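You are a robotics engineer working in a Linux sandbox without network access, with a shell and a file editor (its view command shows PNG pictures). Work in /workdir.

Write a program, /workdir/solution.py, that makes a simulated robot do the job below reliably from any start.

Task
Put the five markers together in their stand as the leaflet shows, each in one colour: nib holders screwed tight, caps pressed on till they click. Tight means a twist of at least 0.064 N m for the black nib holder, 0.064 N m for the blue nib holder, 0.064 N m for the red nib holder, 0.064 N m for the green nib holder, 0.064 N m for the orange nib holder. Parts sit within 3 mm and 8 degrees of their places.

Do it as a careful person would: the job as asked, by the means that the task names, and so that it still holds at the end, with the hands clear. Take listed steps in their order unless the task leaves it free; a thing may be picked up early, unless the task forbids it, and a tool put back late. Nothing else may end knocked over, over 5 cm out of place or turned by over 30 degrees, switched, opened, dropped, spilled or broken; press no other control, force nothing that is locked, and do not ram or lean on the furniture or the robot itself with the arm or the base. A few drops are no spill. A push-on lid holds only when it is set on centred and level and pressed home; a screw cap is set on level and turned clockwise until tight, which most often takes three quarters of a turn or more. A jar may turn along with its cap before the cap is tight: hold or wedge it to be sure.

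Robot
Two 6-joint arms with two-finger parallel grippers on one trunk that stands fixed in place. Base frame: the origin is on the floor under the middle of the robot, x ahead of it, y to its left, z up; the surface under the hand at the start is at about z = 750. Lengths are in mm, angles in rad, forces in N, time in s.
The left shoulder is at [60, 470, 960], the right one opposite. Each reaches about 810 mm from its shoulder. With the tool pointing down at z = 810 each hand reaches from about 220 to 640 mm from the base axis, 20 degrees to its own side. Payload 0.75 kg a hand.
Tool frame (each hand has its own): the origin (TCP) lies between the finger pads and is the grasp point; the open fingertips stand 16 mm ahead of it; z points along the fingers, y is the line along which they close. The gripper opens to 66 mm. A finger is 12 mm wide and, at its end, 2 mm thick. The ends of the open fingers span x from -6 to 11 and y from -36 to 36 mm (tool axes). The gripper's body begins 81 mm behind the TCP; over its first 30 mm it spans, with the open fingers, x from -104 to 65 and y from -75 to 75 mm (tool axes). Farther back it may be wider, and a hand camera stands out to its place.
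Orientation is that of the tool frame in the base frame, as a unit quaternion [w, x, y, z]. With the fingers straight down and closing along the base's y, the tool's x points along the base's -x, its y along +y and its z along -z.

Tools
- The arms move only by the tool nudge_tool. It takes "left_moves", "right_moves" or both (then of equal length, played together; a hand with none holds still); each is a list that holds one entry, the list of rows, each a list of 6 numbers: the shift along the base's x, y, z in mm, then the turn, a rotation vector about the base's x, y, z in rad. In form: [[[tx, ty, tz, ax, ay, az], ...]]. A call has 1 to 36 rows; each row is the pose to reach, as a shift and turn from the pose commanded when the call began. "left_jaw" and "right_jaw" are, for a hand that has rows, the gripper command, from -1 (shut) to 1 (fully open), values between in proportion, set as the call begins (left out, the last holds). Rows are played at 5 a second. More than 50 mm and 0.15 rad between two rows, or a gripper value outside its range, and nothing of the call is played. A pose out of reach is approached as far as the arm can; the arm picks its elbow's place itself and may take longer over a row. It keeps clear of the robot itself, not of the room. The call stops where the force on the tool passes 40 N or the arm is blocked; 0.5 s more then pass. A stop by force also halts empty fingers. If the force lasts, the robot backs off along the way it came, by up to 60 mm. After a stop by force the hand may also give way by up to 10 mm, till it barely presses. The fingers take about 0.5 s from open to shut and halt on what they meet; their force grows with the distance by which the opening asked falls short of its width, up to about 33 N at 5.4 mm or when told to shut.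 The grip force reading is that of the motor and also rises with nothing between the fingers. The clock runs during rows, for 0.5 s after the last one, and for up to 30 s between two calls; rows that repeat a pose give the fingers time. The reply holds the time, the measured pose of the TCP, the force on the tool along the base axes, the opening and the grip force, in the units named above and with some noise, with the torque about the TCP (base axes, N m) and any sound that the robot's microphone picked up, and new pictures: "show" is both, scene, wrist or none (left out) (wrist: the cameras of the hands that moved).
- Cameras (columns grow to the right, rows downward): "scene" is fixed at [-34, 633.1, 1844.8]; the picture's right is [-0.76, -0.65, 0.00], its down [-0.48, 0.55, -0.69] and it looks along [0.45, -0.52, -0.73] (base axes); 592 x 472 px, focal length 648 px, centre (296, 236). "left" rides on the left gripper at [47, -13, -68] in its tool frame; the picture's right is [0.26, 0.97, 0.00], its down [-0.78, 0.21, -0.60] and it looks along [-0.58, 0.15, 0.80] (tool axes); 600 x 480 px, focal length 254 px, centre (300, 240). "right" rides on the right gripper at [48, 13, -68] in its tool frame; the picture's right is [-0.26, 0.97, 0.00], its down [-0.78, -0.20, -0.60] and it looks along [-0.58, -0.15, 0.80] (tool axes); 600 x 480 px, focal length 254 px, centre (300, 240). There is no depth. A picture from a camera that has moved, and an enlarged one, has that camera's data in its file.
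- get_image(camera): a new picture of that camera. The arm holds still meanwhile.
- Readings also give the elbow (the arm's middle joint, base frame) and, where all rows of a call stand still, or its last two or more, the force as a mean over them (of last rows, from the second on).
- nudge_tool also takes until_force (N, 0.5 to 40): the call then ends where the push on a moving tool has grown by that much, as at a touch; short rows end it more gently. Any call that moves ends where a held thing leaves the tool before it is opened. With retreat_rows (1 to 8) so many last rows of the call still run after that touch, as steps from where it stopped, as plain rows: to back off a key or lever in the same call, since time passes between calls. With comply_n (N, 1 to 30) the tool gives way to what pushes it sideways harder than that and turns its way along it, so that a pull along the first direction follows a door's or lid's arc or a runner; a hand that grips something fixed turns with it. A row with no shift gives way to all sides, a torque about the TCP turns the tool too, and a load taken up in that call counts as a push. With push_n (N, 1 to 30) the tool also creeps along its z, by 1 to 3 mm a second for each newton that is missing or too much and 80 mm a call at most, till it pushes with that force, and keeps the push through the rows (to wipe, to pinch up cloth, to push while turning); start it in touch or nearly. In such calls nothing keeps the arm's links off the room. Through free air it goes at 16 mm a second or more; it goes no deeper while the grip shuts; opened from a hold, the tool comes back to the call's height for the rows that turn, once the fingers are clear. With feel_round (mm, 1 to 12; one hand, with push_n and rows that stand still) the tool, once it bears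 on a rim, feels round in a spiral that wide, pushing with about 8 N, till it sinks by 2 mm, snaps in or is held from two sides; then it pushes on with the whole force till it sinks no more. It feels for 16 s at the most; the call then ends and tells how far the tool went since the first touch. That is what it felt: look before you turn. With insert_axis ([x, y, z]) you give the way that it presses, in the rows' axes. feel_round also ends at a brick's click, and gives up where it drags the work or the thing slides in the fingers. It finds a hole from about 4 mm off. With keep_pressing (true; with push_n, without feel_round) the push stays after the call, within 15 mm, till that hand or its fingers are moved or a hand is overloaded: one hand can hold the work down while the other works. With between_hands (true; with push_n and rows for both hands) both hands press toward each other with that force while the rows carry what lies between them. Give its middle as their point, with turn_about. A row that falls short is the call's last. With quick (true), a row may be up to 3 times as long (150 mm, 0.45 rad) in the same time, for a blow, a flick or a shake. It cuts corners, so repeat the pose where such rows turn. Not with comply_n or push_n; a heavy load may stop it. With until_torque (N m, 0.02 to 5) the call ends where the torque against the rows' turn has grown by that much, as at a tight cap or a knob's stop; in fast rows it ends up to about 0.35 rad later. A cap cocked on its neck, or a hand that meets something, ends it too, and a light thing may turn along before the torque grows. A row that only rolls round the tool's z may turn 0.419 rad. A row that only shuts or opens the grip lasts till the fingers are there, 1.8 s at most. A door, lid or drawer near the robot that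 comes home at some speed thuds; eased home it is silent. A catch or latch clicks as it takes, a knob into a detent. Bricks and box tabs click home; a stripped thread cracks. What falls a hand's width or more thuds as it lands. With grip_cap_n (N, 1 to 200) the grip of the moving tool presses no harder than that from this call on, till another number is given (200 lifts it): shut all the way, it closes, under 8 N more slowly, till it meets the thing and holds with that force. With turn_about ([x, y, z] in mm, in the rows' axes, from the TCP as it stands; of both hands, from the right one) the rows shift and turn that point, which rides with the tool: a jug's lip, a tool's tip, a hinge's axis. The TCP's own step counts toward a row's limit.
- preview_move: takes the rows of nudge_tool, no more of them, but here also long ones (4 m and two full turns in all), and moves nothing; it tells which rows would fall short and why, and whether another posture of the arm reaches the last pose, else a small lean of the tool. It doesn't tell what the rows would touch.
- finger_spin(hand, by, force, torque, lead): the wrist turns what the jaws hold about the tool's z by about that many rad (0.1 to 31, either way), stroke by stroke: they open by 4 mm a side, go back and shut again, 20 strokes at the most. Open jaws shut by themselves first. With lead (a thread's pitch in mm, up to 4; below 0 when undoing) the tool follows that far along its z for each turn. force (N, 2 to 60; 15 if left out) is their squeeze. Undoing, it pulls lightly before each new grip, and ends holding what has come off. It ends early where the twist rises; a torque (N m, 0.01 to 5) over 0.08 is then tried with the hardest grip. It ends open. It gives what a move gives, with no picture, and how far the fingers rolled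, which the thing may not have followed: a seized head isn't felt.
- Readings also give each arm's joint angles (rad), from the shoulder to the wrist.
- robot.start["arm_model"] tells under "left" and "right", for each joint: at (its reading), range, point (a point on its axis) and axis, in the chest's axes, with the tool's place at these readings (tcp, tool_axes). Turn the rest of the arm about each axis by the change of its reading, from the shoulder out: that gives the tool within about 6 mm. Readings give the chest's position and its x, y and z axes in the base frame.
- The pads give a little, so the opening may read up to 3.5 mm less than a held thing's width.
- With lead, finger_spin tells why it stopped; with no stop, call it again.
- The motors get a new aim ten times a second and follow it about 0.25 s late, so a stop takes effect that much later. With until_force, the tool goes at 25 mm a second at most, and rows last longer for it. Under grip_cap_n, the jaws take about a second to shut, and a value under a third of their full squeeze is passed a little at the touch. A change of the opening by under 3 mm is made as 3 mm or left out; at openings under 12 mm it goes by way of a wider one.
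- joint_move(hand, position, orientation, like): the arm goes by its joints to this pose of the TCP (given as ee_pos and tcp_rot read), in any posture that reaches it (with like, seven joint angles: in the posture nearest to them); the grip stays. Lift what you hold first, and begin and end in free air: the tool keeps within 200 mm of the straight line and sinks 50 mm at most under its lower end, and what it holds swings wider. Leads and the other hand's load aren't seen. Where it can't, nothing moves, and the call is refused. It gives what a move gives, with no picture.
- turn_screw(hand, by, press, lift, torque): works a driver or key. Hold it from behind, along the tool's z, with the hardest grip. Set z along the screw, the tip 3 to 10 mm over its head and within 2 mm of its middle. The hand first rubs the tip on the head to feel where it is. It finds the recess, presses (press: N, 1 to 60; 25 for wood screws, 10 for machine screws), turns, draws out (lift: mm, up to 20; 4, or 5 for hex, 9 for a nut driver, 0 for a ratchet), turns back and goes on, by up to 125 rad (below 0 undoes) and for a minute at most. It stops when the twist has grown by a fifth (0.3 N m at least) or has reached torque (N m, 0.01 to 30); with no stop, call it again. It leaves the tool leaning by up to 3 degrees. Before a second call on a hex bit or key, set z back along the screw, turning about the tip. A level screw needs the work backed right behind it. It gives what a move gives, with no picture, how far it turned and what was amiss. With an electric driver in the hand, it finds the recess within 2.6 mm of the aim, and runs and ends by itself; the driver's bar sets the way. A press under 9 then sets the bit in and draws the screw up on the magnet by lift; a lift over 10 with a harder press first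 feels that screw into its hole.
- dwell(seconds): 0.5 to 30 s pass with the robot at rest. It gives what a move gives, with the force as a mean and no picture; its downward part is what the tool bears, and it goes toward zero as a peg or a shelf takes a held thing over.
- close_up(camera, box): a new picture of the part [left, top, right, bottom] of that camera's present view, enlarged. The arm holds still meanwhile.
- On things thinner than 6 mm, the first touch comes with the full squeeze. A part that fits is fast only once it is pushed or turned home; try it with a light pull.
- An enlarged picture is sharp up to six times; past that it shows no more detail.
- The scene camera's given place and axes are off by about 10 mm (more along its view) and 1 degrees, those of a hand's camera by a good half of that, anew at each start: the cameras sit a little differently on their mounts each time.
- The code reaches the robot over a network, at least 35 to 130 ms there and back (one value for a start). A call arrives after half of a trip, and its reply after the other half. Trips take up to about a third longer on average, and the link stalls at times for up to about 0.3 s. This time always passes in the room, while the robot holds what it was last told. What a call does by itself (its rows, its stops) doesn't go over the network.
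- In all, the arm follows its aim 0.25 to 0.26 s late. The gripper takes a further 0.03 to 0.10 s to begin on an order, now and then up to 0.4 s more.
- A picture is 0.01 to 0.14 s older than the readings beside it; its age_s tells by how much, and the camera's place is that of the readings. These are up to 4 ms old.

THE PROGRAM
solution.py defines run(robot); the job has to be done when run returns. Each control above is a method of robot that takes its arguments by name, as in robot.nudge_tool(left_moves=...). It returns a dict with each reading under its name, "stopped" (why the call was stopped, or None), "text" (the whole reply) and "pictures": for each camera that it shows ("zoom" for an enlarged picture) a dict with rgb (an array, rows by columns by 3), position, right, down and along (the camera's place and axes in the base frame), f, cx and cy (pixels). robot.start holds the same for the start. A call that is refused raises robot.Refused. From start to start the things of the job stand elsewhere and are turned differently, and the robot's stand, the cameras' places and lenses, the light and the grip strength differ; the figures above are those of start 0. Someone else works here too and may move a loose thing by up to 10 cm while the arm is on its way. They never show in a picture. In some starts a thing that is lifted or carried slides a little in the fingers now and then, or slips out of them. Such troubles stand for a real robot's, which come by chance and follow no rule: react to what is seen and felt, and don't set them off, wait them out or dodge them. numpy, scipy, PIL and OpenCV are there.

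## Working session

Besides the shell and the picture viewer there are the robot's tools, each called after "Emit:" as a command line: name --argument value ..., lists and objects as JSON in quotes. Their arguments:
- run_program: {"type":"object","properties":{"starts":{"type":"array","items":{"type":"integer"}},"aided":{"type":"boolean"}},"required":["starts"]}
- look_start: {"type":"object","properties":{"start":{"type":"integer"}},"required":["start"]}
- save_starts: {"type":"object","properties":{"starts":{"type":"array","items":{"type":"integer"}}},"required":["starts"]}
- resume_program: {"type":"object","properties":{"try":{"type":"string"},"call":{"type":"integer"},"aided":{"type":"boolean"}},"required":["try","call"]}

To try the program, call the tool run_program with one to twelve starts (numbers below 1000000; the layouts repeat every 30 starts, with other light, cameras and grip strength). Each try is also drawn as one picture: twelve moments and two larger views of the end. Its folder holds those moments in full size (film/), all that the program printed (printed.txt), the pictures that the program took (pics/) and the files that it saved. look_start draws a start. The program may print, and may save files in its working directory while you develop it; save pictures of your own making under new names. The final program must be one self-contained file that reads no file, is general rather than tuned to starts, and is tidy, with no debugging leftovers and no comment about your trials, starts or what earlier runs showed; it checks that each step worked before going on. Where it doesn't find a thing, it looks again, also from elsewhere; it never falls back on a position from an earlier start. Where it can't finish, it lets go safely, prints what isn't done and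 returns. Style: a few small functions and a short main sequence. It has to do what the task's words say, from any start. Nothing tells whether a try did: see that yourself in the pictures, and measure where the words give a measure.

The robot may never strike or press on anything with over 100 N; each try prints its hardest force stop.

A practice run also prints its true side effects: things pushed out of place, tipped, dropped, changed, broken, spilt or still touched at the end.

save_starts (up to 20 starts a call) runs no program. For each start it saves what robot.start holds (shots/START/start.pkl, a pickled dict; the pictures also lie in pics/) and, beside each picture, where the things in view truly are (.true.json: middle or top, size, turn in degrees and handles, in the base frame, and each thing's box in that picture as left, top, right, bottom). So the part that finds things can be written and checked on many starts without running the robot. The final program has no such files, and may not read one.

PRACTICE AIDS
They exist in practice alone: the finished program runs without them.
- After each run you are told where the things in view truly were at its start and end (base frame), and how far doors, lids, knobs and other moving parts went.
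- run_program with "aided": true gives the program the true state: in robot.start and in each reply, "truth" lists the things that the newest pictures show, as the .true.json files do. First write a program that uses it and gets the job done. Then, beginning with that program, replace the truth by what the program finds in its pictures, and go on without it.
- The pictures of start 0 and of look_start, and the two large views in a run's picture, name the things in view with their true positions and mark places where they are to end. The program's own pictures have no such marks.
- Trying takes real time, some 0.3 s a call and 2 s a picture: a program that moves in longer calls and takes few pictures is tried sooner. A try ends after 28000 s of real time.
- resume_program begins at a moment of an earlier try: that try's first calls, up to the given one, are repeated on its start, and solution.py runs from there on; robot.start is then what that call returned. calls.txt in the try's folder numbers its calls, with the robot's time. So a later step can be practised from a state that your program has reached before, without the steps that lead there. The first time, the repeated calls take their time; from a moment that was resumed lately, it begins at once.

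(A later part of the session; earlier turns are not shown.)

View /workdir/tmp/m.png

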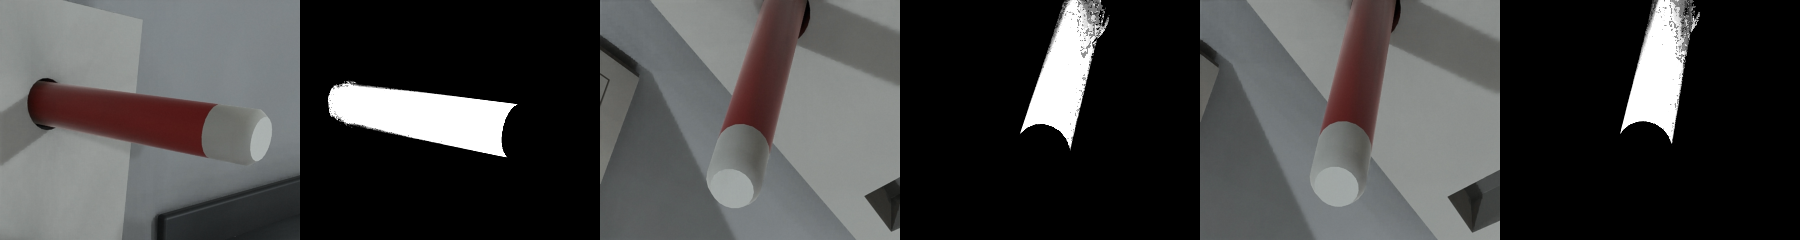

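```bash
cd /workdir && wc -l src/*.py && cat src/a_geo.py src/b_arm.py src/c_view.py
```

```text
   84 src/a_geo.py
  210 src/b_arm.py
  107 src/c_view.py
  124 src/d_stand.py
  268 src/e_parts.py
  295 src/f_bench.py
  411 src/g_hands.py
 1499 total
import contextlib
import copy
import functools
import itertools

import cv2
import numpy as np
from numpy.linalg import inv, norm
from scipy.optimize import least_squares, linear_sum_assignment
from scipy.spatial.distance import cdist
from scipy.spatial.transform import Rotation

# ---------------------------------------------------------------- poses and kinematics

X, Y, Z = np.eye(3)
DEG = np.pi / 180
UPPER_ARM, FOREARM, HAND = 305.85, 300.0, 199.74
ELBOW_OFFSET = np.array([0, 0.196, -0.196, 0, 0, 0])  # the upper arm is cranked
SHOULDERS = {"left": np.array([60.0, 470.0, 960.0]), "right": np.array([60.0, -470.0, 960.0])}
TABLE_MIDDLE = np.array([520.0, 0.0, 750.0])  # base frame: where the search for the stand begins


def shift(vector):
    """Pose or poses (4 x 4) that only shift."""
    vector = np.asarray(vector, float)
    pose = np.tile(np.eye(4), vector.shape[:-1] + (1, 1))
    pose[..., :3, 3] = vector
    return pose


def turn(axis, angle=1.0):
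    """Pose or poses that only turn."""
    vector = np.multiply.outer(angle, axis)
    pose = shift(0 * vector)
    pose[..., :3, :3] = Rotation.from_rotvec(vector.reshape(-1, 3)).as_matrix().reshape(vector.shape + (3,))
    return pose


def apply(pose, points):
    return points @ np.swapaxes(pose[..., :3, :3], -1, -2) + pose[..., None, :3, 3]


def moved(pose, step):
    """The pose after a shift and a turn about its own origin, both in base axes."""
    return shift(pose[:3, 3] + step[..., :3]) @ turn(step[..., 3:6]) @ shift(-pose[:3, 3]) @ pose


def step_between(start, end):
    return np.r_[end[:3, 3] - start[:3, 3], Rotation.from_matrix(end[:3, :3] @ start[:3, :3].T).as_rotvec()]


def unit(vectors):
    return vectors / np.maximum(norm(vectors, axis=-1, keepdims=True), 1e-9)


def forward(q):
    """Tool pose as seen from the shoulder."""
    return (turn(Z, q[..., 0]) @ turn(Y, q[..., 1]) @ shift(UPPER_ARM * Z) @ turn(Y, q[..., 2]) @ shift(FOREARM * Z)
            @ turn(Z, q[..., 3]) @ turn(Y, q[..., 4]) @ turn(Z, q[..., 5]) @ shift(HAND * Z))


def backward(tool):
    """Joints (elbow up) for a tool pose seen from the shoulder; the elbow is nearly straight if it is too far."""
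    wrist = tool[..., :3, 3] - HAND * tool[..., :3, 2]
    far = norm(wrist, axis=-1)
    elbow = np.arccos(np.clip((far ** 2 - UPPER_ARM ** 2 - FOREARM ** 2) / (2 * UPPER_ARM * FOREARM), -1, 0.98))
    lean = np.arccos(wrist[..., 2] / far) - np.arctan2(FOREARM * np.sin(elbow), UPPER_ARM + FOREARM * np.cos(elbow))
    waist = np.arctan2(wrist[..., 1], wrist[..., 0])
    m = turn(Y, -lean - elbow) @ turn(Z, -waist) @ tool
    return np.stack([waist, lean, elbow, np.arctan2(m[..., 1, 2], m[..., 0, 2]),
                     np.arccos(np.clip(m[..., 2, 2], -1, 1)), np.arctan2(m[..., 2, 1], -m[..., 2, 0])], -1)


def jacobian(q):
    tools = forward(q + np.vstack([np.zeros(6), 1e-5 * np.eye(6)]))
    return np.transpose([step_between(tools[0], tool) for tool in tools[1:]]) / 1e-5


def joint_room(q):
    """How far (rad) the joints are from their stops and from a straight elbow or wrist."""
    low, high = np.array([-2.0, -1.0, 0.33, -2.7, 0.25, -2.8]), np.array([2.0, 1.38, 2.6, 2.7, 2.0, 2.8])
    return np.minimum(q - low, high - q).min(-1)


# ---------------------------------------------------------------- the arms

FULL_OPENING = 66.0
FRICTION_LAG = np.array([3, 15, 7, 1, 1, 1]) / 1000  # rad by which a moving joint trails its command
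STIFFNESS = np.array([150, 265, 227, 78, 80, 20]) * 1000.0  # N mm / rad
# Cuts through a finger: z, its span in x and its span in y beyond the opening.
FINGER = np.array([(-74, -23, 19, 7.5, 28), (-52, -30, 28, 7.5, 27), (-32, -22, 22, 5.5, 22), (16, -2, 8, 0, 1.5)])
# Balls (x, y, z, radius) round the gripper's rail, its two cameras and the wrist.
HAND_BALLS = np.array([(x, y, -88, 20) for x in (-12, 12) for y in range(-63, 64, 21)]
                      + [(51, y, -84, 27) for y in (-13, 13)] + [(x, 0, -112, 34) for x in (-92, -60)]
                      + [(0, 0, z, 45) for z in (-135, -170, -205)])


class Trouble(Exception):
    """A step did not work."""


class Hopeless(Exception):
    """There is no way to go on with a part as things stand."""


def finger_points(opening, side):
    """Points on one finger in the tool frame."""
    cuts = [[np.interp(z, FINGER[:, 0], column) for column in FINGER.T] for z in (16, 8, 0, -10, -20, -32, -52, -74)]
    return np.array([(x, side * (opening / 2 + y), z) for z, x0, x1, y0, y1 in cuts
                     for x in np.linspace(x0, x1, 3) for y in (y0, y1)])


def row_count(start, end, pace):
    """Rows needed between two sets of joints at `pace` mm (or a three-hundredth of it in rad) a row."""
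    tools = forward(np.linspace(start, end, 5))
    steps = np.array([step_between(a, b) for a, b in zip(tools, tools[1:])])
    return int(4 * max(norm(steps[:, :3], axis=1).max(), 330 * norm(steps[:, 3:], axis=1).max()) / pace) + 1


class Arm:
    """One arm. Joints and poses are the true ones: the readings put right by `errors`."""

    def __init__(self, robot, name):
        self.robot, self.name = robot, name
        self.side = 1 if name == "left" else -1
        self.signs = np.array([-self.side, 1, 1, -self.side, 1, -self.side])  # of the joints' readings
        self.errors = np.zeros(15)  # joint zeros, shoulder shift, camera shift and turn
        self.grey = np.full(3, 128.0)  # the table's colour in this hand's pictures
        self.load = self.grip = None  # the part in the fingers and its pose in the tool frame
        self.read(robot.start)
        self.aim = self.motors  # what the motors were last told
        picture = robot.start["pictures"][name]
        camera = shift(picture["position"] - SHOULDERS[name])
        camera[:3, :3] = np.transpose([picture[axis] for axis in ("right", "down", "along")])
        self.mount = moved(np.eye(4), step_between(np.eye(4), inv(forward(self.motors)) @ camera))

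    def call(self, name, **arguments):
        try:
            self.read(getattr(self.robot, name)(**arguments))
        except self.robot.Refused as refusal:
            raise Trouble(refusal) from None

    def read(self, reply):
        value = {key[len(self.name) + 1:]: v for key, v in reply.items() if key.startswith(self.name)}
        q = np.delete(value["joint angles"], 2) * self.signs + ELBOW_OFFSET
        miss = np.subtract(value["ee_pos"], SHOULDERS[self.name]) - forward(q)[:3, 3]
        self.motors = q + np.linalg.pinv(jacobian(q)[:3]) @ miss  # the TCP is read more finely than the joints
        self.opening, self.force, self.reply = value["gripper_width"], np.array(value["force"]), reply

    @property
    def shoulder(self):
        return SHOULDERS[self.name] - TABLE_MIDDLE + self.errors[6:9]

    @property
    def joints(self):
        return self.motors + self.errors[:6]

    @property
    def tool(self):
        return self.tool_at(self.joints)

    @property
    def twisted(self):
        return "torque" in (self.reply["stopped"] or "")

    def tool_at(self, q):
        return shift(self.shoulder) @ forward(q)

    def joints_for(self, tool):
        return backward(shift(-self.shoulder) @ tool)

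    def camera(self, motors, errors):
        zeros, shoulder, mount = np.split(errors, (6, 9), -1)
        return shift(SHOULDERS[self.name] - TABLE_MIDDLE + shoulder) @ forward(motors + zeros) @ moved(self.mount, mount)

    def miss(self, tool, point):
        """From a point of the tool to where it would be in the given pose."""
        return (apply(tool, point) - apply(self.tool, point))[0]

    def balls(self, q, opening, loaded=True):
        """Middles and radii of balls that cover the hand, its load and the forearm, for each row of joints."""
        points = [finger_points(opening, side) for side in (-1, 1)]
        if self.load and loaded:
            points.append(apply(self.grip, self.load.shape.hull))
        balls = np.vstack([np.pad(np.vstack(points), ((0, 0), (0, 1))), HAND_BALLS])
        forearm = np.outer(-HAND - np.arange(40, FOREARM, 40), Z)
        middles = apply(self.tool_at(q), balls[:, :3]), apply(self.tool_at(q * (1, 1, 1, 0, 0, 0)), forearm)
        return np.concatenate(middles, -2), np.r_[balls[:, 3], np.full(len(forearm), 40)]

    def command(self, aims, opening=None, **options):
        """Send joint commands, one a row."""
        aims = np.vstack([self.aim, aims - self.errors[:6]])
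        path = np.vstack([np.linspace(a, b, row_count(a, b, 48) + 1)[1:] for a, b in zip(aims, aims[1:])])
        if opening is not None:
            options[self.name + "_jaw"] = 2 * opening / FULL_OPENING - 1
        for piece in np.array_split(path, len(path) // 36 + 1):
            rows = [step_between(forward(self.aim), tool).tolist() for tool in forward(piece)]
            self.call("nudge_tool", **{self.name + "_moves": [rows]}, **options)
            if self.reply["stopped"] or "out of reach" in self.reply["text"]:
                self.aim = self.motors
                if self.twisted:
                    return
                raise Trouble(self.reply["stopped"] or "a pose was out of reach")
            self.aim = piece[-1]

    def travel(self, path, press=0, rest=True, **options):
        """Follow joint targets, pressing down with so many N. Each joint is led by its friction until it is to rest."""
        way, aims = 0, []
        for before, q in zip([self.joints, *path], path):
            way = np.clip(way + (q - before) / 0.001, -1, 1)
            aims.append(q + way * FRICTION_LAG - (press * jacobian(q)[2] / STIFFNESS if press else 0))
        self.command(aims + [aims[-1], aims[-1] - way * FRICTION_LAG] * rest, **options)

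    def move(self, tool, pace=25, **options):
        """Go straight to a tool pose, `pace` mm a row."""
        step = step_between(self.tool, tool)
        count = int(max(norm(step[:3]), 300 * abs(self.joints_for(tool) - self.joints).max()) / pace) + 1
        self.travel(self.joints_for(moved(self.tool, np.linspace(0, step, count + 1)[1:])), **options)

    def rest(self):
        """Let the arm come to rest, and take the command to be where it then is."""
        self.call("dwell", seconds=0.5)
        self.aim = self.motors

    def shove(self, vector):
        """Add a shift to the command."""
        steps = np.linspace(0, vector, int(norm(vector) / 4.5) + 2)[1:]
        self.command(self.joints_for(shift(steps) @ self.tool_at(self.aim + self.errors[:6])))

    def elbow_way(self, tool):
        """The level direction that moves the elbow the same way as going down to a tool pose does."""
        wrist = apply(tool, -HAND * Z)[0] - self.shoulder
        return -np.sign(wrist[2]) * unit(wrist * (1, 1, 0))

    def sink(self, tool, point, step):
        """One step down, steering a point of the tool toward its place in a pose.

        It steers by shifts alone, since small turns are followed coarsely, and never reverses the elbow, which sticks.
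        """
        steer, way = np.clip(0.5 * self.miss(tool, point), -1.2, 1.2) * (1, 1, 0), self.elbow_way(tool)
        wrist = apply(self.tool, -HAND * Z)[0] - self.shoulder
        steer -= way * min(steer @ way + step * abs(wrist[2]) / norm(wrist[:2]), 0)
        self.shove(steer - step * Z)

    def lower(self, tool, point, step=3):
        """Go on down until a point of the tool is as low as in the given pose; says whether nothing blocked it."""
        asked = height = -self.miss(tool, point)[2]
        while 1 < height < asked + 12:
            down = np.clip(height, 2, step)
            self.sink(tool, point, down)
            asked, height = asked - down, -self.miss(tool, point)[2]
        return height <= 1

    def descend(self, tool, point):
        """Come down to a tool pose with the joints' slack taken up; says whether it got there."""
        sideways = unit(np.cross(Z, tool[:3, 3] - self.shoulder))
        start = self.joints_for(shift(17 * Z - 2 * sideways - 3 * self.elbow_way(tool)) @ tool)
        run_up = np.array([3, 8, 8 * np.sign(self.elbow_way(tool) @ np.cross(Z, sideways)), 0, 0, 0]) / 1000
        self.travel([start - run_up, start - run_up, start], rest=False)
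        return self.lower(tool, point)

    def unlock(self):
        """If the elbow or the wrist has passed through straight, bring it back by a move of the joints."""
        if min(self.joints[2], self.joints[4]) < 0.1:
            wrist = apply(self.tool, -HAND * Z)[0] - self.shoulder
            q = backward(shift(0.8 * wrist + 150 * Z) @ turn(Z, self.joints[0]) @ turn(Y, np.pi - 0.5) @ shift(HAND * Z))
            like = np.insert((q - ELBOW_OFFSET) * self.signs, 2, 0)
            self.call("joint_move", hand=self.name, position=(SHOULDERS[self.name] + forward(q)[:3, 3]).tolist(),
                      orientation=np.roll(Rotation.from_matrix(forward(q)[:3, :3]).as_quat(), 1).tolist(), like=like.tolist())
            self.aim = self.motors

    def set_jaws(self, opening, squeeze=200):
        self.command([self.joints] * 3, opening, grip_cap_n=squeeze)

    def look(self, around=None):
        """A picture from the hand, enlarged to just take in the given points."""
        self.rest()
        camera = self.camera(self.motors, self.errors)
        if around is None:
            picture = self.robot.get_image(camera=self.name)["pictures"][self.name]
        else:
            whole = self.robot.start["pictures"][self.name]
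            size = np.array(whole["rgb"].shape[1::-1])
            seen = np.clip(project(whole, apply(inv(camera), around)), 0, size)
            half = size * np.clip((np.ptp(seen, axis=0) / size).max(), 1 / 5, 1) / 2
            middle = np.clip((seen.min(0) + seen.max(0)) / 2, half, size - half)
            box = np.r_[middle - half, middle + half].tolist()
            picture = self.robot.close_up(camera=self.name, box=box)["pictures"]["zoom"]
        view = View(picture, camera, self.motors, self.grey)
        for side in (-1, 1):
            view.hide(apply(self.tool, finger_points(self.opening, side)))
        return view


# ---------------------------------------------------------------- pictures and edge fitting

COLOURS = ("black", "blue", "red", "green", "orange")
# Middle and half width of each hue (degrees), and the saturation at which it begins to count.
HUES = {"blue": (218, 25, 0.17), "red": (356, 13, 0.13), "green": (125, 40, 0.09), "orange": (22, 11, 0.22)}


def project(picture, points):
    return points[..., :2] / np.maximum(points[..., 2:], 1.0) * picture["f"] + (picture["cx"], picture["cy"])


def sample(image, pixels):
    if not pixels.size:
        return np.zeros(pixels.shape[:-1] + image.shape[2:])
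    flat = np.float32(np.clip(pixels, -9, 9999) - 0.5).reshape(-1, pixels.shape[-2], 2)
    return np.float32(cv2.remap(image, flat, None, cv2.INTER_LINEAR)).reshape(pixels.shape[:-1] + image.shape[2:])


def ramp(values, start, end):
    return np.clip((values - start) / (end - start), 0, 1)


class View:
    """A picture with its camera's true pose. `free` is 1 where nothing known blocks the sight."""

    def __init__(self, picture, camera, motors, grey):
        self.picture, self.camera, self.motors, self.grey = picture, camera, motors, grey
        self.rgb = cv2.GaussianBlur(picture["rgb"], (0, 0), 0.7)
        self.free = np.pad(np.ones(np.subtract(self.rgb.shape[:2], 8), np.uint8), 4)

    def tints(self):
        """For each colour, a picture of how much (0 to 255) each pixel has it."""
        hue, saturation, value = cv2.split(cv2.cvtColor(np.float32(self.rgb / self.grey), cv2.COLOR_RGB2HSV))
        tints = {name: ramp(abs((hue - middle + 180) % 360 - 180), width + 3, width - 3)
                 * ramp(saturation, pale, pale + 0.18) * ramp(saturation * value, 0.04, 0.1)
                 for name, (middle, width, pale) in HUES.items()}
        tints["black"] = ramp(saturation * value, 0.15, 0.08) * ramp(value, 0.8, 0.35)
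        return {name: np.uint8(255 * tint) for name, tint in tints.items()}

    def scale(self, point):
        """Pixels to the mm at a point."""
        return self.picture["f"] / norm(point - self.camera[:3, 3])

    def pixels(self, points):
        return project(self.picture, apply(inv(self.camera), points))

    def hide(self, corners):
        hull = cv2.convexHull(np.int32(self.pixels(corners)))
        cv2.fillConvexPoly(self.free, hull, 0)
        cv2.polylines(self.free, [hull], True, 0, int(self.picture["f"] / 40))

    def trace(self, edges, pose):
        """Pixels and normals of edges (rows of point, direction, sign) on a thing posed in the camera's frame."""
        pixels = project(self.picture, apply(pose, edges[:, :3]))
        along = unit(project(self.picture, apply(pose, edges[:, :3] + 0.1 * edges[:, 3:6])) - pixels)
        return pixels, along[..., ::-1] * (-1, 1)

    def match(self, edges, pose, reach):
        """For each edge, the strongest step in the picture within `reach` pixels: (points, pixels, normals)."""
        pixels, normals = self.trace(edges, pose)
        steps = np.arange(-reach - 2, reach + 3)
        lines = pixels[:, None] + steps[:, None] * normals[:, None]
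        profile = sum(sample(self.rgb, lines + k * normals[:, None, ::-1] * (1, -1)) for k in (-1, 0, 1)) / 3
        slope = profile[:, 2:] - profile[:, :-2]
        height = norm(slope, axis=2) * (edges[:, 6:7] * slope.sum(2) <= 0)
        best = (height * np.exp(-0.5 * (steps[1:-1] / reach) ** 2))[:, 1:-1].argmax(1) + 1
        before, peak, after = (height[np.arange(len(best)), best + k] for k in (-1, 0, 1))
        offset = steps[best + 1] + 0.5 * (after - before) / np.maximum(2 * peak - before - after, 1e-6)
        found = pixels + offset[:, None] * normals
        good = (peak >= np.maximum(before, after)) & (peak > 8) & (sample(self.free, found) > 0.99)
        return edges[good, :3], found[good], normals[good]


def plan_grid(half_x, half_y, pitch, height):
    return np.dstack(np.meshgrid(np.arange(-half_x, half_x, pitch), np.arange(-half_y, half_y, pitch), height, indexing="ij"))


def table_colour(views):
    spots = [view.pixels(plan_grid(160, 400, 8, 0)) for view in views]
    return np.median(np.vstack([sample(view.rgb, at)[sample(view.free, at) > 0] for view, at in zip(views, spots)]), 0)


def fit(views, outline, place, guess, spread, reaches):
    """Adjust numbers so that a thing's outline meets the edges in the views.

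    place(rows of numbers) is the thing's pose in each camera's frame; spread is how far the numbers may be from zero.
    Returns the numbers, the misses of the matched edges in pixels, and how many edges should have been seen.
    """
    numbers, nudges = np.array(guess, float), np.vstack([0 * spread, np.diag(spread) / 100])
    for reach in reaches:
        misses, expected = [], 0
        for view, poses in zip(views, place((numbers + nudges)[:, None]).swapaxes(0, 1)):
            edges = outline(inv(poses[0])[:3, 3])
            expected += sample(view.free, view.trace(edges, poses[0])[0]).sum()
            points, found, normals = view.match(edges, poses[0], reach)
            misses.append(((project(view.picture, apply(poses, points)) - found) * normals).sum(2))
        first, *nudged = np.hstack(misses)
        miss, slopes = first, (nudged - first) * 100
        for _ in range(4):
            weighted = slopes * (2 / reach) ** 2 / (1 + (4 * miss / reach) ** 2)
            change = np.linalg.solve(weighted @ slopes.T + np.eye(len(spread)), weighted @ first + numbers / spread)
            miss = first - change @ slopes
        numbers = numbers - spread * change
    return numbers, miss, expected
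```

```bash
cd /workdir && cat src/d_stand.py src/e_parts.py
```

```text
# ---------------------------------------------------------------- the stand, and calibrating on it

SOCKETS = 58.0 * np.arange(2, -3, -1)  # along the stand's y
SOCKET_HALF = 11.4
BLOCK, BASE = (23.85, 144.85, 35.0), (45.0, 155.0, 5.0)  # half length, half width, height
DOT_RADIUS = 8.85
DOTS = np.array([(-34.0, y, 5.7) for y in SOCKETS])
ARM_SPREAD = np.r_[np.array([20, 0.4, 0.4, 4, 4, 4]) * DEG, 200, 200, 4, 4, 4, 4, np.full(3, 0.4 * DEG)]


def box_corners(half_x, half_y, height):
    return np.array([(x * half_x, y * half_y, z) for z in (height, 0) for x, y in ((-1, -1), (1, -1), (1, 1), (-1, 1))])


def loop_edges(corners, sign):
    """Edges along a polygon; sign is 1 if it is brighter inside, -1 if darker, 0 if either."""
    return [(*(a + (b - a) * t), *unit(b - a), sign) for a, b in zip(corners, np.roll(corners, -1, 0))
            for t in np.linspace(0, 1, int(1.3 * norm(b - a) ** 0.5) + 1)[1:-1]]


def stand_edges():
    ring = turn(Z, np.arange(16) * np.pi / 8)[:, :3, 0] * DOT_RADIUS / np.cos(np.pi / 16)
    edges = loop_edges(box_corners(*BLOCK)[:4], 0) + loop_edges(box_corners(*BASE)[:4], -1)
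    for y, dot in zip(SOCKETS, DOTS):
        edges += loop_edges(box_corners(SOCKET_HALF, SOCKET_HALF, BLOCK[2])[:4] + y * Y, -1) + loop_edges(ring + dot, 1)
    return np.array(edges)


STAND_EDGES = stand_edges()


def stand_outline(eye):
    """The stand's edges without those behind its block and the base's rims that face the eye."""
    points, along = STAND_EDGES[:, :3], STAND_EDGES[:, 3:6]
    rays = (eye - points) / (eye - points)[:, 2:]
    passed = points + np.linspace(3, 30, 6)[:, None, None] * rays
    hidden = (abs(passed[..., :2]) < np.add(BLOCK[:2], 3)).all(2).any(0) & (points[:, 2] < BLOCK[2])
    facing = (points[:, 2] == BASE[2]) & (np.cross(rays, along)[:, 2] > 0)
    return STAND_EDGES[~hidden & ~facing]


class Stand:
    middle, outline = BLOCK[2] * Z, staticmethod(stand_outline)

    def __init__(self, pose):
        self.pose = pose

    @staticmethod
    def play(*_):
        """It is the mark that views are lined up on, so it may only have turned a little."""
        return 0.01, 0.01, 0.01, 0.002, 0.002, 0.01


def socket_colours(views):
    """For each colour, the place along the stand of the socket that has its dot."""
    spots = (DOTS[:, None] + plan_grid(4, 4, 2, 0).reshape(-1, 3))
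    votes = [sum(sample(view.tints[colour] * view.free, view.pixels(spots)).mean(1) for view in views) for colour in COLOURS]
    return dict(zip(COLOURS, SOCKETS[linear_sum_assignment(votes, maximize=True)[1]]))


def find_row(view, mark, height):
    """Lines of sight to the best row of five marks (a plan in mm) at a height, from left to right."""
    grid = plan_grid(190, 380, 1, height)
    plan = np.log(sample(view.rgb.min(2) * view.free, view.pixels(grid)) + 20)
    likeness = np.pad(cv2.matchTemplate(plan, np.float32(mark), cv2.TM_CCOEFF_NORMED), len(mark) // 2)
    peaks = np.argwhere((likeness == cv2.dilate(likeness, np.ones((15, 15)))) & (likeness > 0.25))
    peaks = peaks[np.argsort(-likeness[tuple(peaks.T)])[:40]]
    best, best_rays = 0, None
    for a, b in itertools.permutations(peaks, 2):
        if a[1] - b[1] > 150 and 0.8 < norm(a - b) / np.ptp(SOCKETS) < 1.25:
            gaps = cdist(np.linspace(a, b, 5), peaks)
            row = tuple(peaks[gaps.argmin(1)].T)
            if gaps.min(1).max() < 10 and likeness[row].sum() > best:
                best, best_rays = likeness[row].sum(), unit(grid[row] - view.camera[:3, 3])
    return best_rays


def row_pose(eye, rays):
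    """The level pose of the row, of the sockets' pitch, that meets five lines of sight."""
    terms = np.vstack([np.kron([1, y / 100], np.eye(3) - np.outer(ray, ray)) for y, ray in zip(SOCKETS, rays)])
    row = np.linalg.svd(terms)[2][-1]
    middle, along = np.split(row * np.sign(row[4]) / norm(row[3:]), 2)
    pose, across = shift(eye + 100 * middle), unit(np.cross(along, Z))
    pose[:3, :3] = np.transpose([across, along, np.cross(across, along)])
    return pose


def fit_stand(view, stand, reaches):
    """The share of the stand's edges that a view shows near a guess, and its pose in the camera's frame."""
    def place(step):
        return inv(view.camera) @ moved(stand, step)

    step, miss, expected = fit([view], stand_outline, place, np.zeros(6), np.repeat([20, 0.1], 3), reaches)
    return (abs(miss) < 0.5).sum() / max(expected, 150), place(step)


def spot_stand(view, guess):
    """The best fit of the stand, begun from its sockets, from its dots and from a guess."""
    plan = np.mgrid[-16:17, -16:17]
    dot = np.exp(-0.5 * (norm(plan, axis=0) - DOT_RADIUS + 0.8) ** 2)[4:-4, 4:-4]
    guesses = [guess]
    for mark, middle in ((dot, DOTS[2]), (abs(plan).max(0) > SOCKET_HALF, BLOCK[2] * Z)):
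        rays = find_row(view, mark, middle[2])
        if rays is not None:
            guesses += list(row_pose(view.camera[:3, 3], rays) @ turn(Y, [-0.07, 0, 0.07]) @ shift(-middle))
    return max((fit_stand(view, stand, (6, 5, 4, 3, 2, 2)) for stand in guesses), key=lambda found: found[0])


def solve_arm(arm, views, seen):
    """Set the arm's errors so that its camera sees the stand as it did in each view."""
    motors, corners = np.array([view.motors for view in views]), box_corners(*BLOCK)[:4]

    def place(errors):
        return inv(arm.camera(motors, errors))

    def misses(scaled):
        return np.r_[(apply(place(scaled * ARM_SPREAD), corners) - apply(np.array(seen), corners)).ravel(), scaled]

    rough = least_squares(misses, arm.errors / ARM_SPREAD, loss="soft_l1", xtol=1e-3).x * ARM_SPREAD
    arm.errors = fit(views, stand_outline, place, rough, ARM_SPREAD, (4, 2, 2))[0]
    for view in views:
        view.camera = arm.camera(view.motors, arm.errors)


# ---------------------------------------------------------------- the parts' shapes

WHITE, HOLLOW, OWN, FACE = 1, 2, 3, 4  # the last two have the part's own colour
# Rings from the foot up: height, half length of the flats, radius, and what the surface above looks like.
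PROFILES = {
    "barrel": ((0, 0, 0, OWN), (0, 8, 0.8, OWN), (0.9, 8, 2.2, OWN), (2.6, 8, 3, OWN), (34.6, 8, 3, WHITE),
               (45.3, 8, 3, OWN), (77.6, 8, 3, OWN), (79.3, 8, 2.2, OWN), (80.1, 8, 0.8, OWN), (80.1, 0, 8.2, WHITE),
               (88, 0, 8.2, WHITE), (88, 0, 7.15, HOLLOW), (88, 0, 0, 0)),
    "cartridge": ((0, 0, 0, OWN), (0, 0, 4.8, OWN), (2, 0, 5.8, OWN), (78, 0, 5.8, WHITE), (88, 0, 5.8, WHITE),
                  (90, 0, 4.6, WHITE), (90, 0, 0, 0)),
    "nib holder": ((0, 0, 0, OWN), (0, 0, 8.8, FACE), (0, 0, 11.6, OWN), (20.3, 0, 11.6, OWN), (23.8, 0, 10.75, OWN),
                   (23.8, 0, 7.1, WHITE), (35, 0, 7.1, WHITE), (44.8, 0, 4.2, WHITE), (44.8, 0, 2.8, OWN),
                   (50.7, 0, 2.8, OWN), (54.8, 0, 1, OWN), (54.8, 0, 0, 0)),
    "cap": ((0, 0, 0, OWN), (0, 0, 8.6, FACE), (0, 0, 10.45, OWN), (35.7, 0, 10.45, OWN), (39, 0, 9.5, FACE),
            (39, 0, 0, 0)),
}
COLOURED_LENGTH = {"barrel": 80, "cartridge": 78, "nib holder": 24, "cap": 39}
GRIP_HEIGHT = {"barrel": 64, "cartridge": 78, "nib holder": 17, "cap": 25}
TOP_HEIGHT = {"barrel": 79, "cartridge": 87, "nib holder": 36, "cap": 37}  # where fingertips can just take it
# Heights of a part's foot over the table: where it meets what takes it, where it is let go, and where it ends.
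MOUTH = {"barrel": 35, "cartridge": 98, "nib holder": 110, "cap": 145}
SEAT = {"barrel": 10, "cartridge": 38, "nib holder": 96, "cap": 118}
HOME = {"barrel": 10, "cartridge": 20, "nib holder": 90.4, "cap": 114.3}
LEEWAY = {"barrel": 2.5, "cartridge": 2.5, "nib holder": 1.2, "cap": 1.5}  # how far above that it may be seen


class Shape:
    """A part as a mesh of rings."""

    def __init__(self, profile):
        self.profile = profile = np.array(profile, float)
        rings = [np.r_[a[:3] + (b - a)[:3] * t, a[3]] for a, b in zip(profile, profile[1:])
                 for t in np.linspace(0, 1, int((b[0] - a[0]) / 3.3) + 1, endpoint=False)]
        height, flat, radius, looks = np.array(rings + [profile[-1]]).T[..., None, None]
        around = turn(Z, np.arange(97) * np.pi / 48)[:, :2, 0]
        rim = (flat + radius + 1e-3) * around / abs(around).max(1, keepdims=True)
        core = np.clip(rim, -flat, flat)
        self.mesh = mesh = np.dstack([core + radius * unit(rim - core), height + 0 * rim[..., :1]])
        self.normals = np.cross(mesh[1:, 1:] - mesh[:-1, :-1], mesh[1:, :-1] - mesh[:-1, 1:])
        self.levels = (self.normals * mesh[:-1, :-1]).sum(2)
        self.looks = looks[:-1, 0]
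        self.length, self.radius = profile[-1, 0], (profile[:, 1] + profile[:, 2]).max()
        self.hull = mesh[np.isin(height.ravel(), profile[:, 0]), :96:12].reshape(-1, 3)

    def distance(self, points):
        """Roughly how far points in the part's frame are from it (below zero inside)."""
        flat, radius = (np.interp(points[..., 2:], self.profile[:, 0], self.profile[:, k]) for k in (1, 2))
        sideways = norm(np.maximum(abs(points[..., :2]) - flat, 0), axis=-1) - radius[..., 0]
        return np.maximum(sideways, abs(points[..., 2] - self.length / 2) - self.length / 2)

    def outline(self, eye, covered):
        """Edges seen from the eye above a height: point, direction, 0, and the side that has the colour."""
        mesh, looks = self.mesh, self.looks * (self.normals @ eye > self.levels)
        edges = []
        for start, end, inner, outer in ((mesh[:-1, 1:], mesh[1:, 1:], looks, np.roll(looks, -1, 1)),
                                         (mesh[1:-1, 1::4], mesh[1:-1, 2::4], looks[1:, 1::4], looks[:-1, 1::4])):
            on = inner != outer
            side = (inner[on] >= OWN) * 1.0 - (outer[on] >= OWN)
            edges.append(np.c_[(start[on] + end[on]) / 2, unit(end[on] - start[on]), 0 * side, side])
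        edges = np.vstack(edges)
        passed = edges[:, :3] + unit(eye - edges[:, :3]) * np.array([2, 4, 7, 11, 16, 23, 32, 45])[:, None, None]
        return edges[(self.distance(passed) > -0.4).all(0) & (edges[:, 2] > covered)]


SHAPES = {kind: Shape(profile) for kind, profile in PROFILES.items()}


class Part:
    def __init__(self, kind, colour, pose):
        self.kind, self.colour, self.shape, self.pose = kind, colour, SHAPES[kind], pose
        self.opening = 2 * self.shape.radius + 14  # of fingers that pass it
        self.fast = kind in ("barrel", "cartridge")  # needs no screwing or pressing (any more)
        self.done = False  # fast, and seen in its place
        self.aside = False  # to be set aside until its turn comes
        self.failures = 0

    def __repr__(self):
        return f"{self.colour} {self.kind}"

    @property
    def upright(self):
        return self.pose[2, 2] > 0.9

    @property
    def middle(self):
        return self.pose[:3, 3] + self.pose[:3, 2] * self.shape.length / 2

    @property
    def surround(self):
        return apply(self.pose, self.shape.hull + 8 * unit(self.shape.hull - self.shape.length / 2 * Z))

    def play(self, slide, lean):
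        """How far it may have shifted, and turned about its own axes; only a barrel shows a turn about its length."""
        return *np.broadcast_to(slide, 3), lean, lean, 0.1 if self.kind == "barrel" else 1e-4

    def distance(self, points):
        return self.shape.distance(apply(inv(self.pose), points))

    def outline(self, eye):
        """Its edges, less those that a tray or a socket may hide."""
        foot = self.pose[2, 3]
        sunk = self.upright and self.shape.length > 60 and 2.5 < foot < 15
        return self.shape.outline(eye, BLOCK[2] + 2 - foot if sunk else -1)

    def at(self, pose):
        return Part(self.kind, self.colour, pose)


# ---------------------------------------------------------------- finding the parts

SURE = 0.52  # score from which a part counts as seen


def likeness(views, part, offsets=np.zeros((1, 3))):
    """How well (up to 1) the part's colour ends at its outline in the views, for each shift of it."""
    total, weight = np.zeros(len(offsets)), 0.3
    for view in views:
        pose = inv(view.camera) @ part.pose
        edges = part.outline(inv(pose)[:3, 3])
        scale = view.scale(part.middle)
        inward = view.trace(edges, pose)[1] * edges[:, 7:] * -(1 + scale)
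        pixels = view.pixels(apply(part.pose, edges[:, :3]) + offsets[:, None])
        shares = sample(view.free, pixels) * min(scale, 1.5) * abs(edges[:, 7]) / (abs(edges[:, 7]).sum() + 1)
        tint = view.tints[part.colour]
        total += (shares * (sample(tint, pixels + inward) - sample(tint, pixels - inward))).sum(1) / 255
        weight += shares.sum(1)
    return total / weight


@functools.lru_cache(5)
def coloured_spots(views, colour):
    """Points over the table that have a colour in most views, the plainest first."""
    spots = []
    for height in (6, 16, 30, 44, 62):
        grid = plan_grid(340, 560, 4, height)
        total, weight = 0, 1.5
        for view in views:
            pixels = view.pixels(grid)
            free = sample(view.free, pixels)
            total, weight = total + free * sample(view.tints[colour], pixels) / 255, weight + free
        plan = cv2.GaussianBlur(total / weight, (0, 0), 1.2)
        plan -= cv2.morphologyEx(plan, cv2.MORPH_OPEN, np.ones((15, 15)))
        peaks = (plan == cv2.dilate(plan, np.ones((7, 7)))) & (plan > 0.15)
        spots += zip(plan[peaks], grid[peaks])
    return [spot for _, spot in sorted(spots, key=lambda entry: -entry[0])[:100]]


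def resting_poses(kind, lying):
    """Ways for a part to rest with the middle of its coloured length over the origin."""
    shape = SHAPES[kind]
    if not lying:
        return turn(Z, np.arange(0, 90, 15 if kind == "barrel" else 90) * DEG)
    return (shift(shape.radius * Z) @ turn(Z, np.arange(0, 360, 15) * DEG) @ turn(Y, np.pi / 2)
            @ shift(-COLOURED_LENGTH[kind] / 2 * Z))


def best_views(views, colour, spot):
    def worth(view):
        pixel = view.pixels(spot[None])
        return sample(view.free, pixel)[0] * (100 + sample(view.tints[colour], pixel)[0]) * min(view.scale(spot), 2)

    return sorted(filter(worth, views), key=worth)[-6:]


def fit_part(views, part, spread, reach, slack=0.01, align=False, among=()):
    """Move a part, by about `spread` at most, onto its edges in the views; returns the share of them that it meets.

    Each view may be off by `slack` mm; with `align` it is then put right by what was found.
    """
    start = shift(part.middle - part.pose[:3, 3]) @ part.pose
    to_foot, cameras = inv(start) @ part.pose, np.array([view.camera for view in views])

    def posed(numbers):
        return shift(numbers[..., :3]) @ start @ turn(numbers[..., 3:6]) @ to_foot

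    def shifted_cameras(numbers):
        return shift(numbers[..., 6:].reshape(-1, len(views), 3)) @ cameras

    def place(numbers):
        return inv(shifted_cameras(numbers)) @ posed(numbers)

    def outline(eye):
        edges = part.outline(eye)
        for other in (other for other in among if str(other) != str(part)):
            passed = apply(part.pose, np.linspace(edges[:, :3], eye, 80))
            edges = edges[(other.distance(passed[1:]) > -0.4).all(0)]
        return edges

    scale = np.mean([view.scale(part.middle) for view in views])
    reaches = np.int32(2 + scale * reach * np.array([1, 0.8, 0.6, 0.4, 0.2, 0.1]))
    spread = np.r_[spread, np.repeat(np.broadcast_to(slack, len(views)), 3)]
    numbers, miss, expected = fit(views, outline, place, 0 * spread, spread, reaches)
    part.pose = posed(numbers)
    for view, camera in zip(views if align else (), shifted_cameras(numbers)[0]):
        view.camera = camera
    return (abs(miss) < 0.5 + 0.3 * scale).sum() / max(expected, 30)


def sureness(views, part, share):
    """How surely (up to 1) the views show a fitted part. Edges that fit well make up for a faint colour."""
    colour = max(likeness(views, part)[0], 0)
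    return np.sqrt(share * np.clip(0.7 * share, colour, 2 * colour))


def sighting(views, part, reach=2, slack=0.5):
    """Fit a resting part to the views; returns how surely they show it there."""
    spread = part.play((3, 3, 2), 0.01 if part.upright else 0.1)
    return sureness(views, part, fit_part(views, part, spread, reach, slack))


def best_sighting(views, part, poses, slack=0.5):
    """The same, begun from each of some poses."""
    trials = [part.at(pose) for pose in poses]
    scores = [sighting(views, trial, 3, slack) for trial in trials]
    part.pose = trials[np.argmax(scores)].pose
    return max(scores)


def rocked(part):
    """Its pose and, for a lying nib holder, the other one that it can rock to: level, or with its tip down."""
    if part.upright or part.kind != "nib holder":
        return [part.pose]
    pivot = apply(part.pose, COLOURED_LENGTH[part.kind] * Z)[0] - part.shape.radius * Z
    rock = turn(np.cross(Z, part.pose[:3, 2]), 0.33 if part.pose[2, 2] > -0.16 else -0.33)
    return [part.pose, shift(pivot) @ rock @ shift(-pivot) @ part.pose]


def flipped(part):
    return part.pose @ shift(COLOURED_LENGTH[part.kind] * Z) @ turn(X, np.pi)


def follow(views, part):
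    """Fit a part that may have shifted or rocked a little; says whether the latest view shows it."""
    offsets, poses = plan_grid(8, 8, 1, 0).reshape(-1, 3), rocked(part)
    for pose in rocked(part):
        poses.append(shift(offsets[np.argmax(likeness(views, part.at(pose), offsets))]) @ pose)
    return best_sighting(views, part, poses, 0.2) > 0.45 and sighting(views[-1:], part.at(part.pose)) > 0.4


def part_at(views, kind, colour, spot, lying):
    """The likeliest pose of a part near a spot: (score, part)."""
    floors = (25, 35) if lying and spot[2] > 20 else (0, 7)
    offsets = np.array(list(itertools.product(range(-9, 10, 3), range(-9, 10, 3), floors)))
    views, poses = best_views(views, colour, spot), shift(spot * (1, 1, 0)) @ resting_poses(kind, lying)
    if lying and kind == "barrel":
        poses = np.vstack([poses @ shift(along * Z) for along in (-22, 22)])
    scores = np.array([likeness(views, Part(kind, colour, pose), offsets) for pose in poses])
    pose, offset = np.unravel_index(scores.argmax(), scores.shape)
    part = Part(kind, colour, shift(offsets[offset]) @ poses[pose])
    return sighting(views, part) if scores.max() > 0.2 else 0, part


def candidates(views, kind, colour, known):
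    """Where the views may show a part, apart from the known ones: (score, part), the likeliest first."""
    def taken(point, gap):
        return any(part.distance(point[None]) < gap for part in known)

    spots, found = [spot for spot in coloured_spots(tuple(views), colour) if not taken(spot, 6)], []
    for lying in (False, True):
        for spot in [spot for spot in spots if spot[2] < 50 or not lying][:15 if lying else 60]:
            score, part = part_at(views, kind, colour, spot, lying)
            if score > SURE + 0.08:
                return [(score, part)]
            if score > 0.3 and not taken(part.middle, 3):
                found.append((score, part))
    return sorted(found, key=lambda entry: -entry[0])
```

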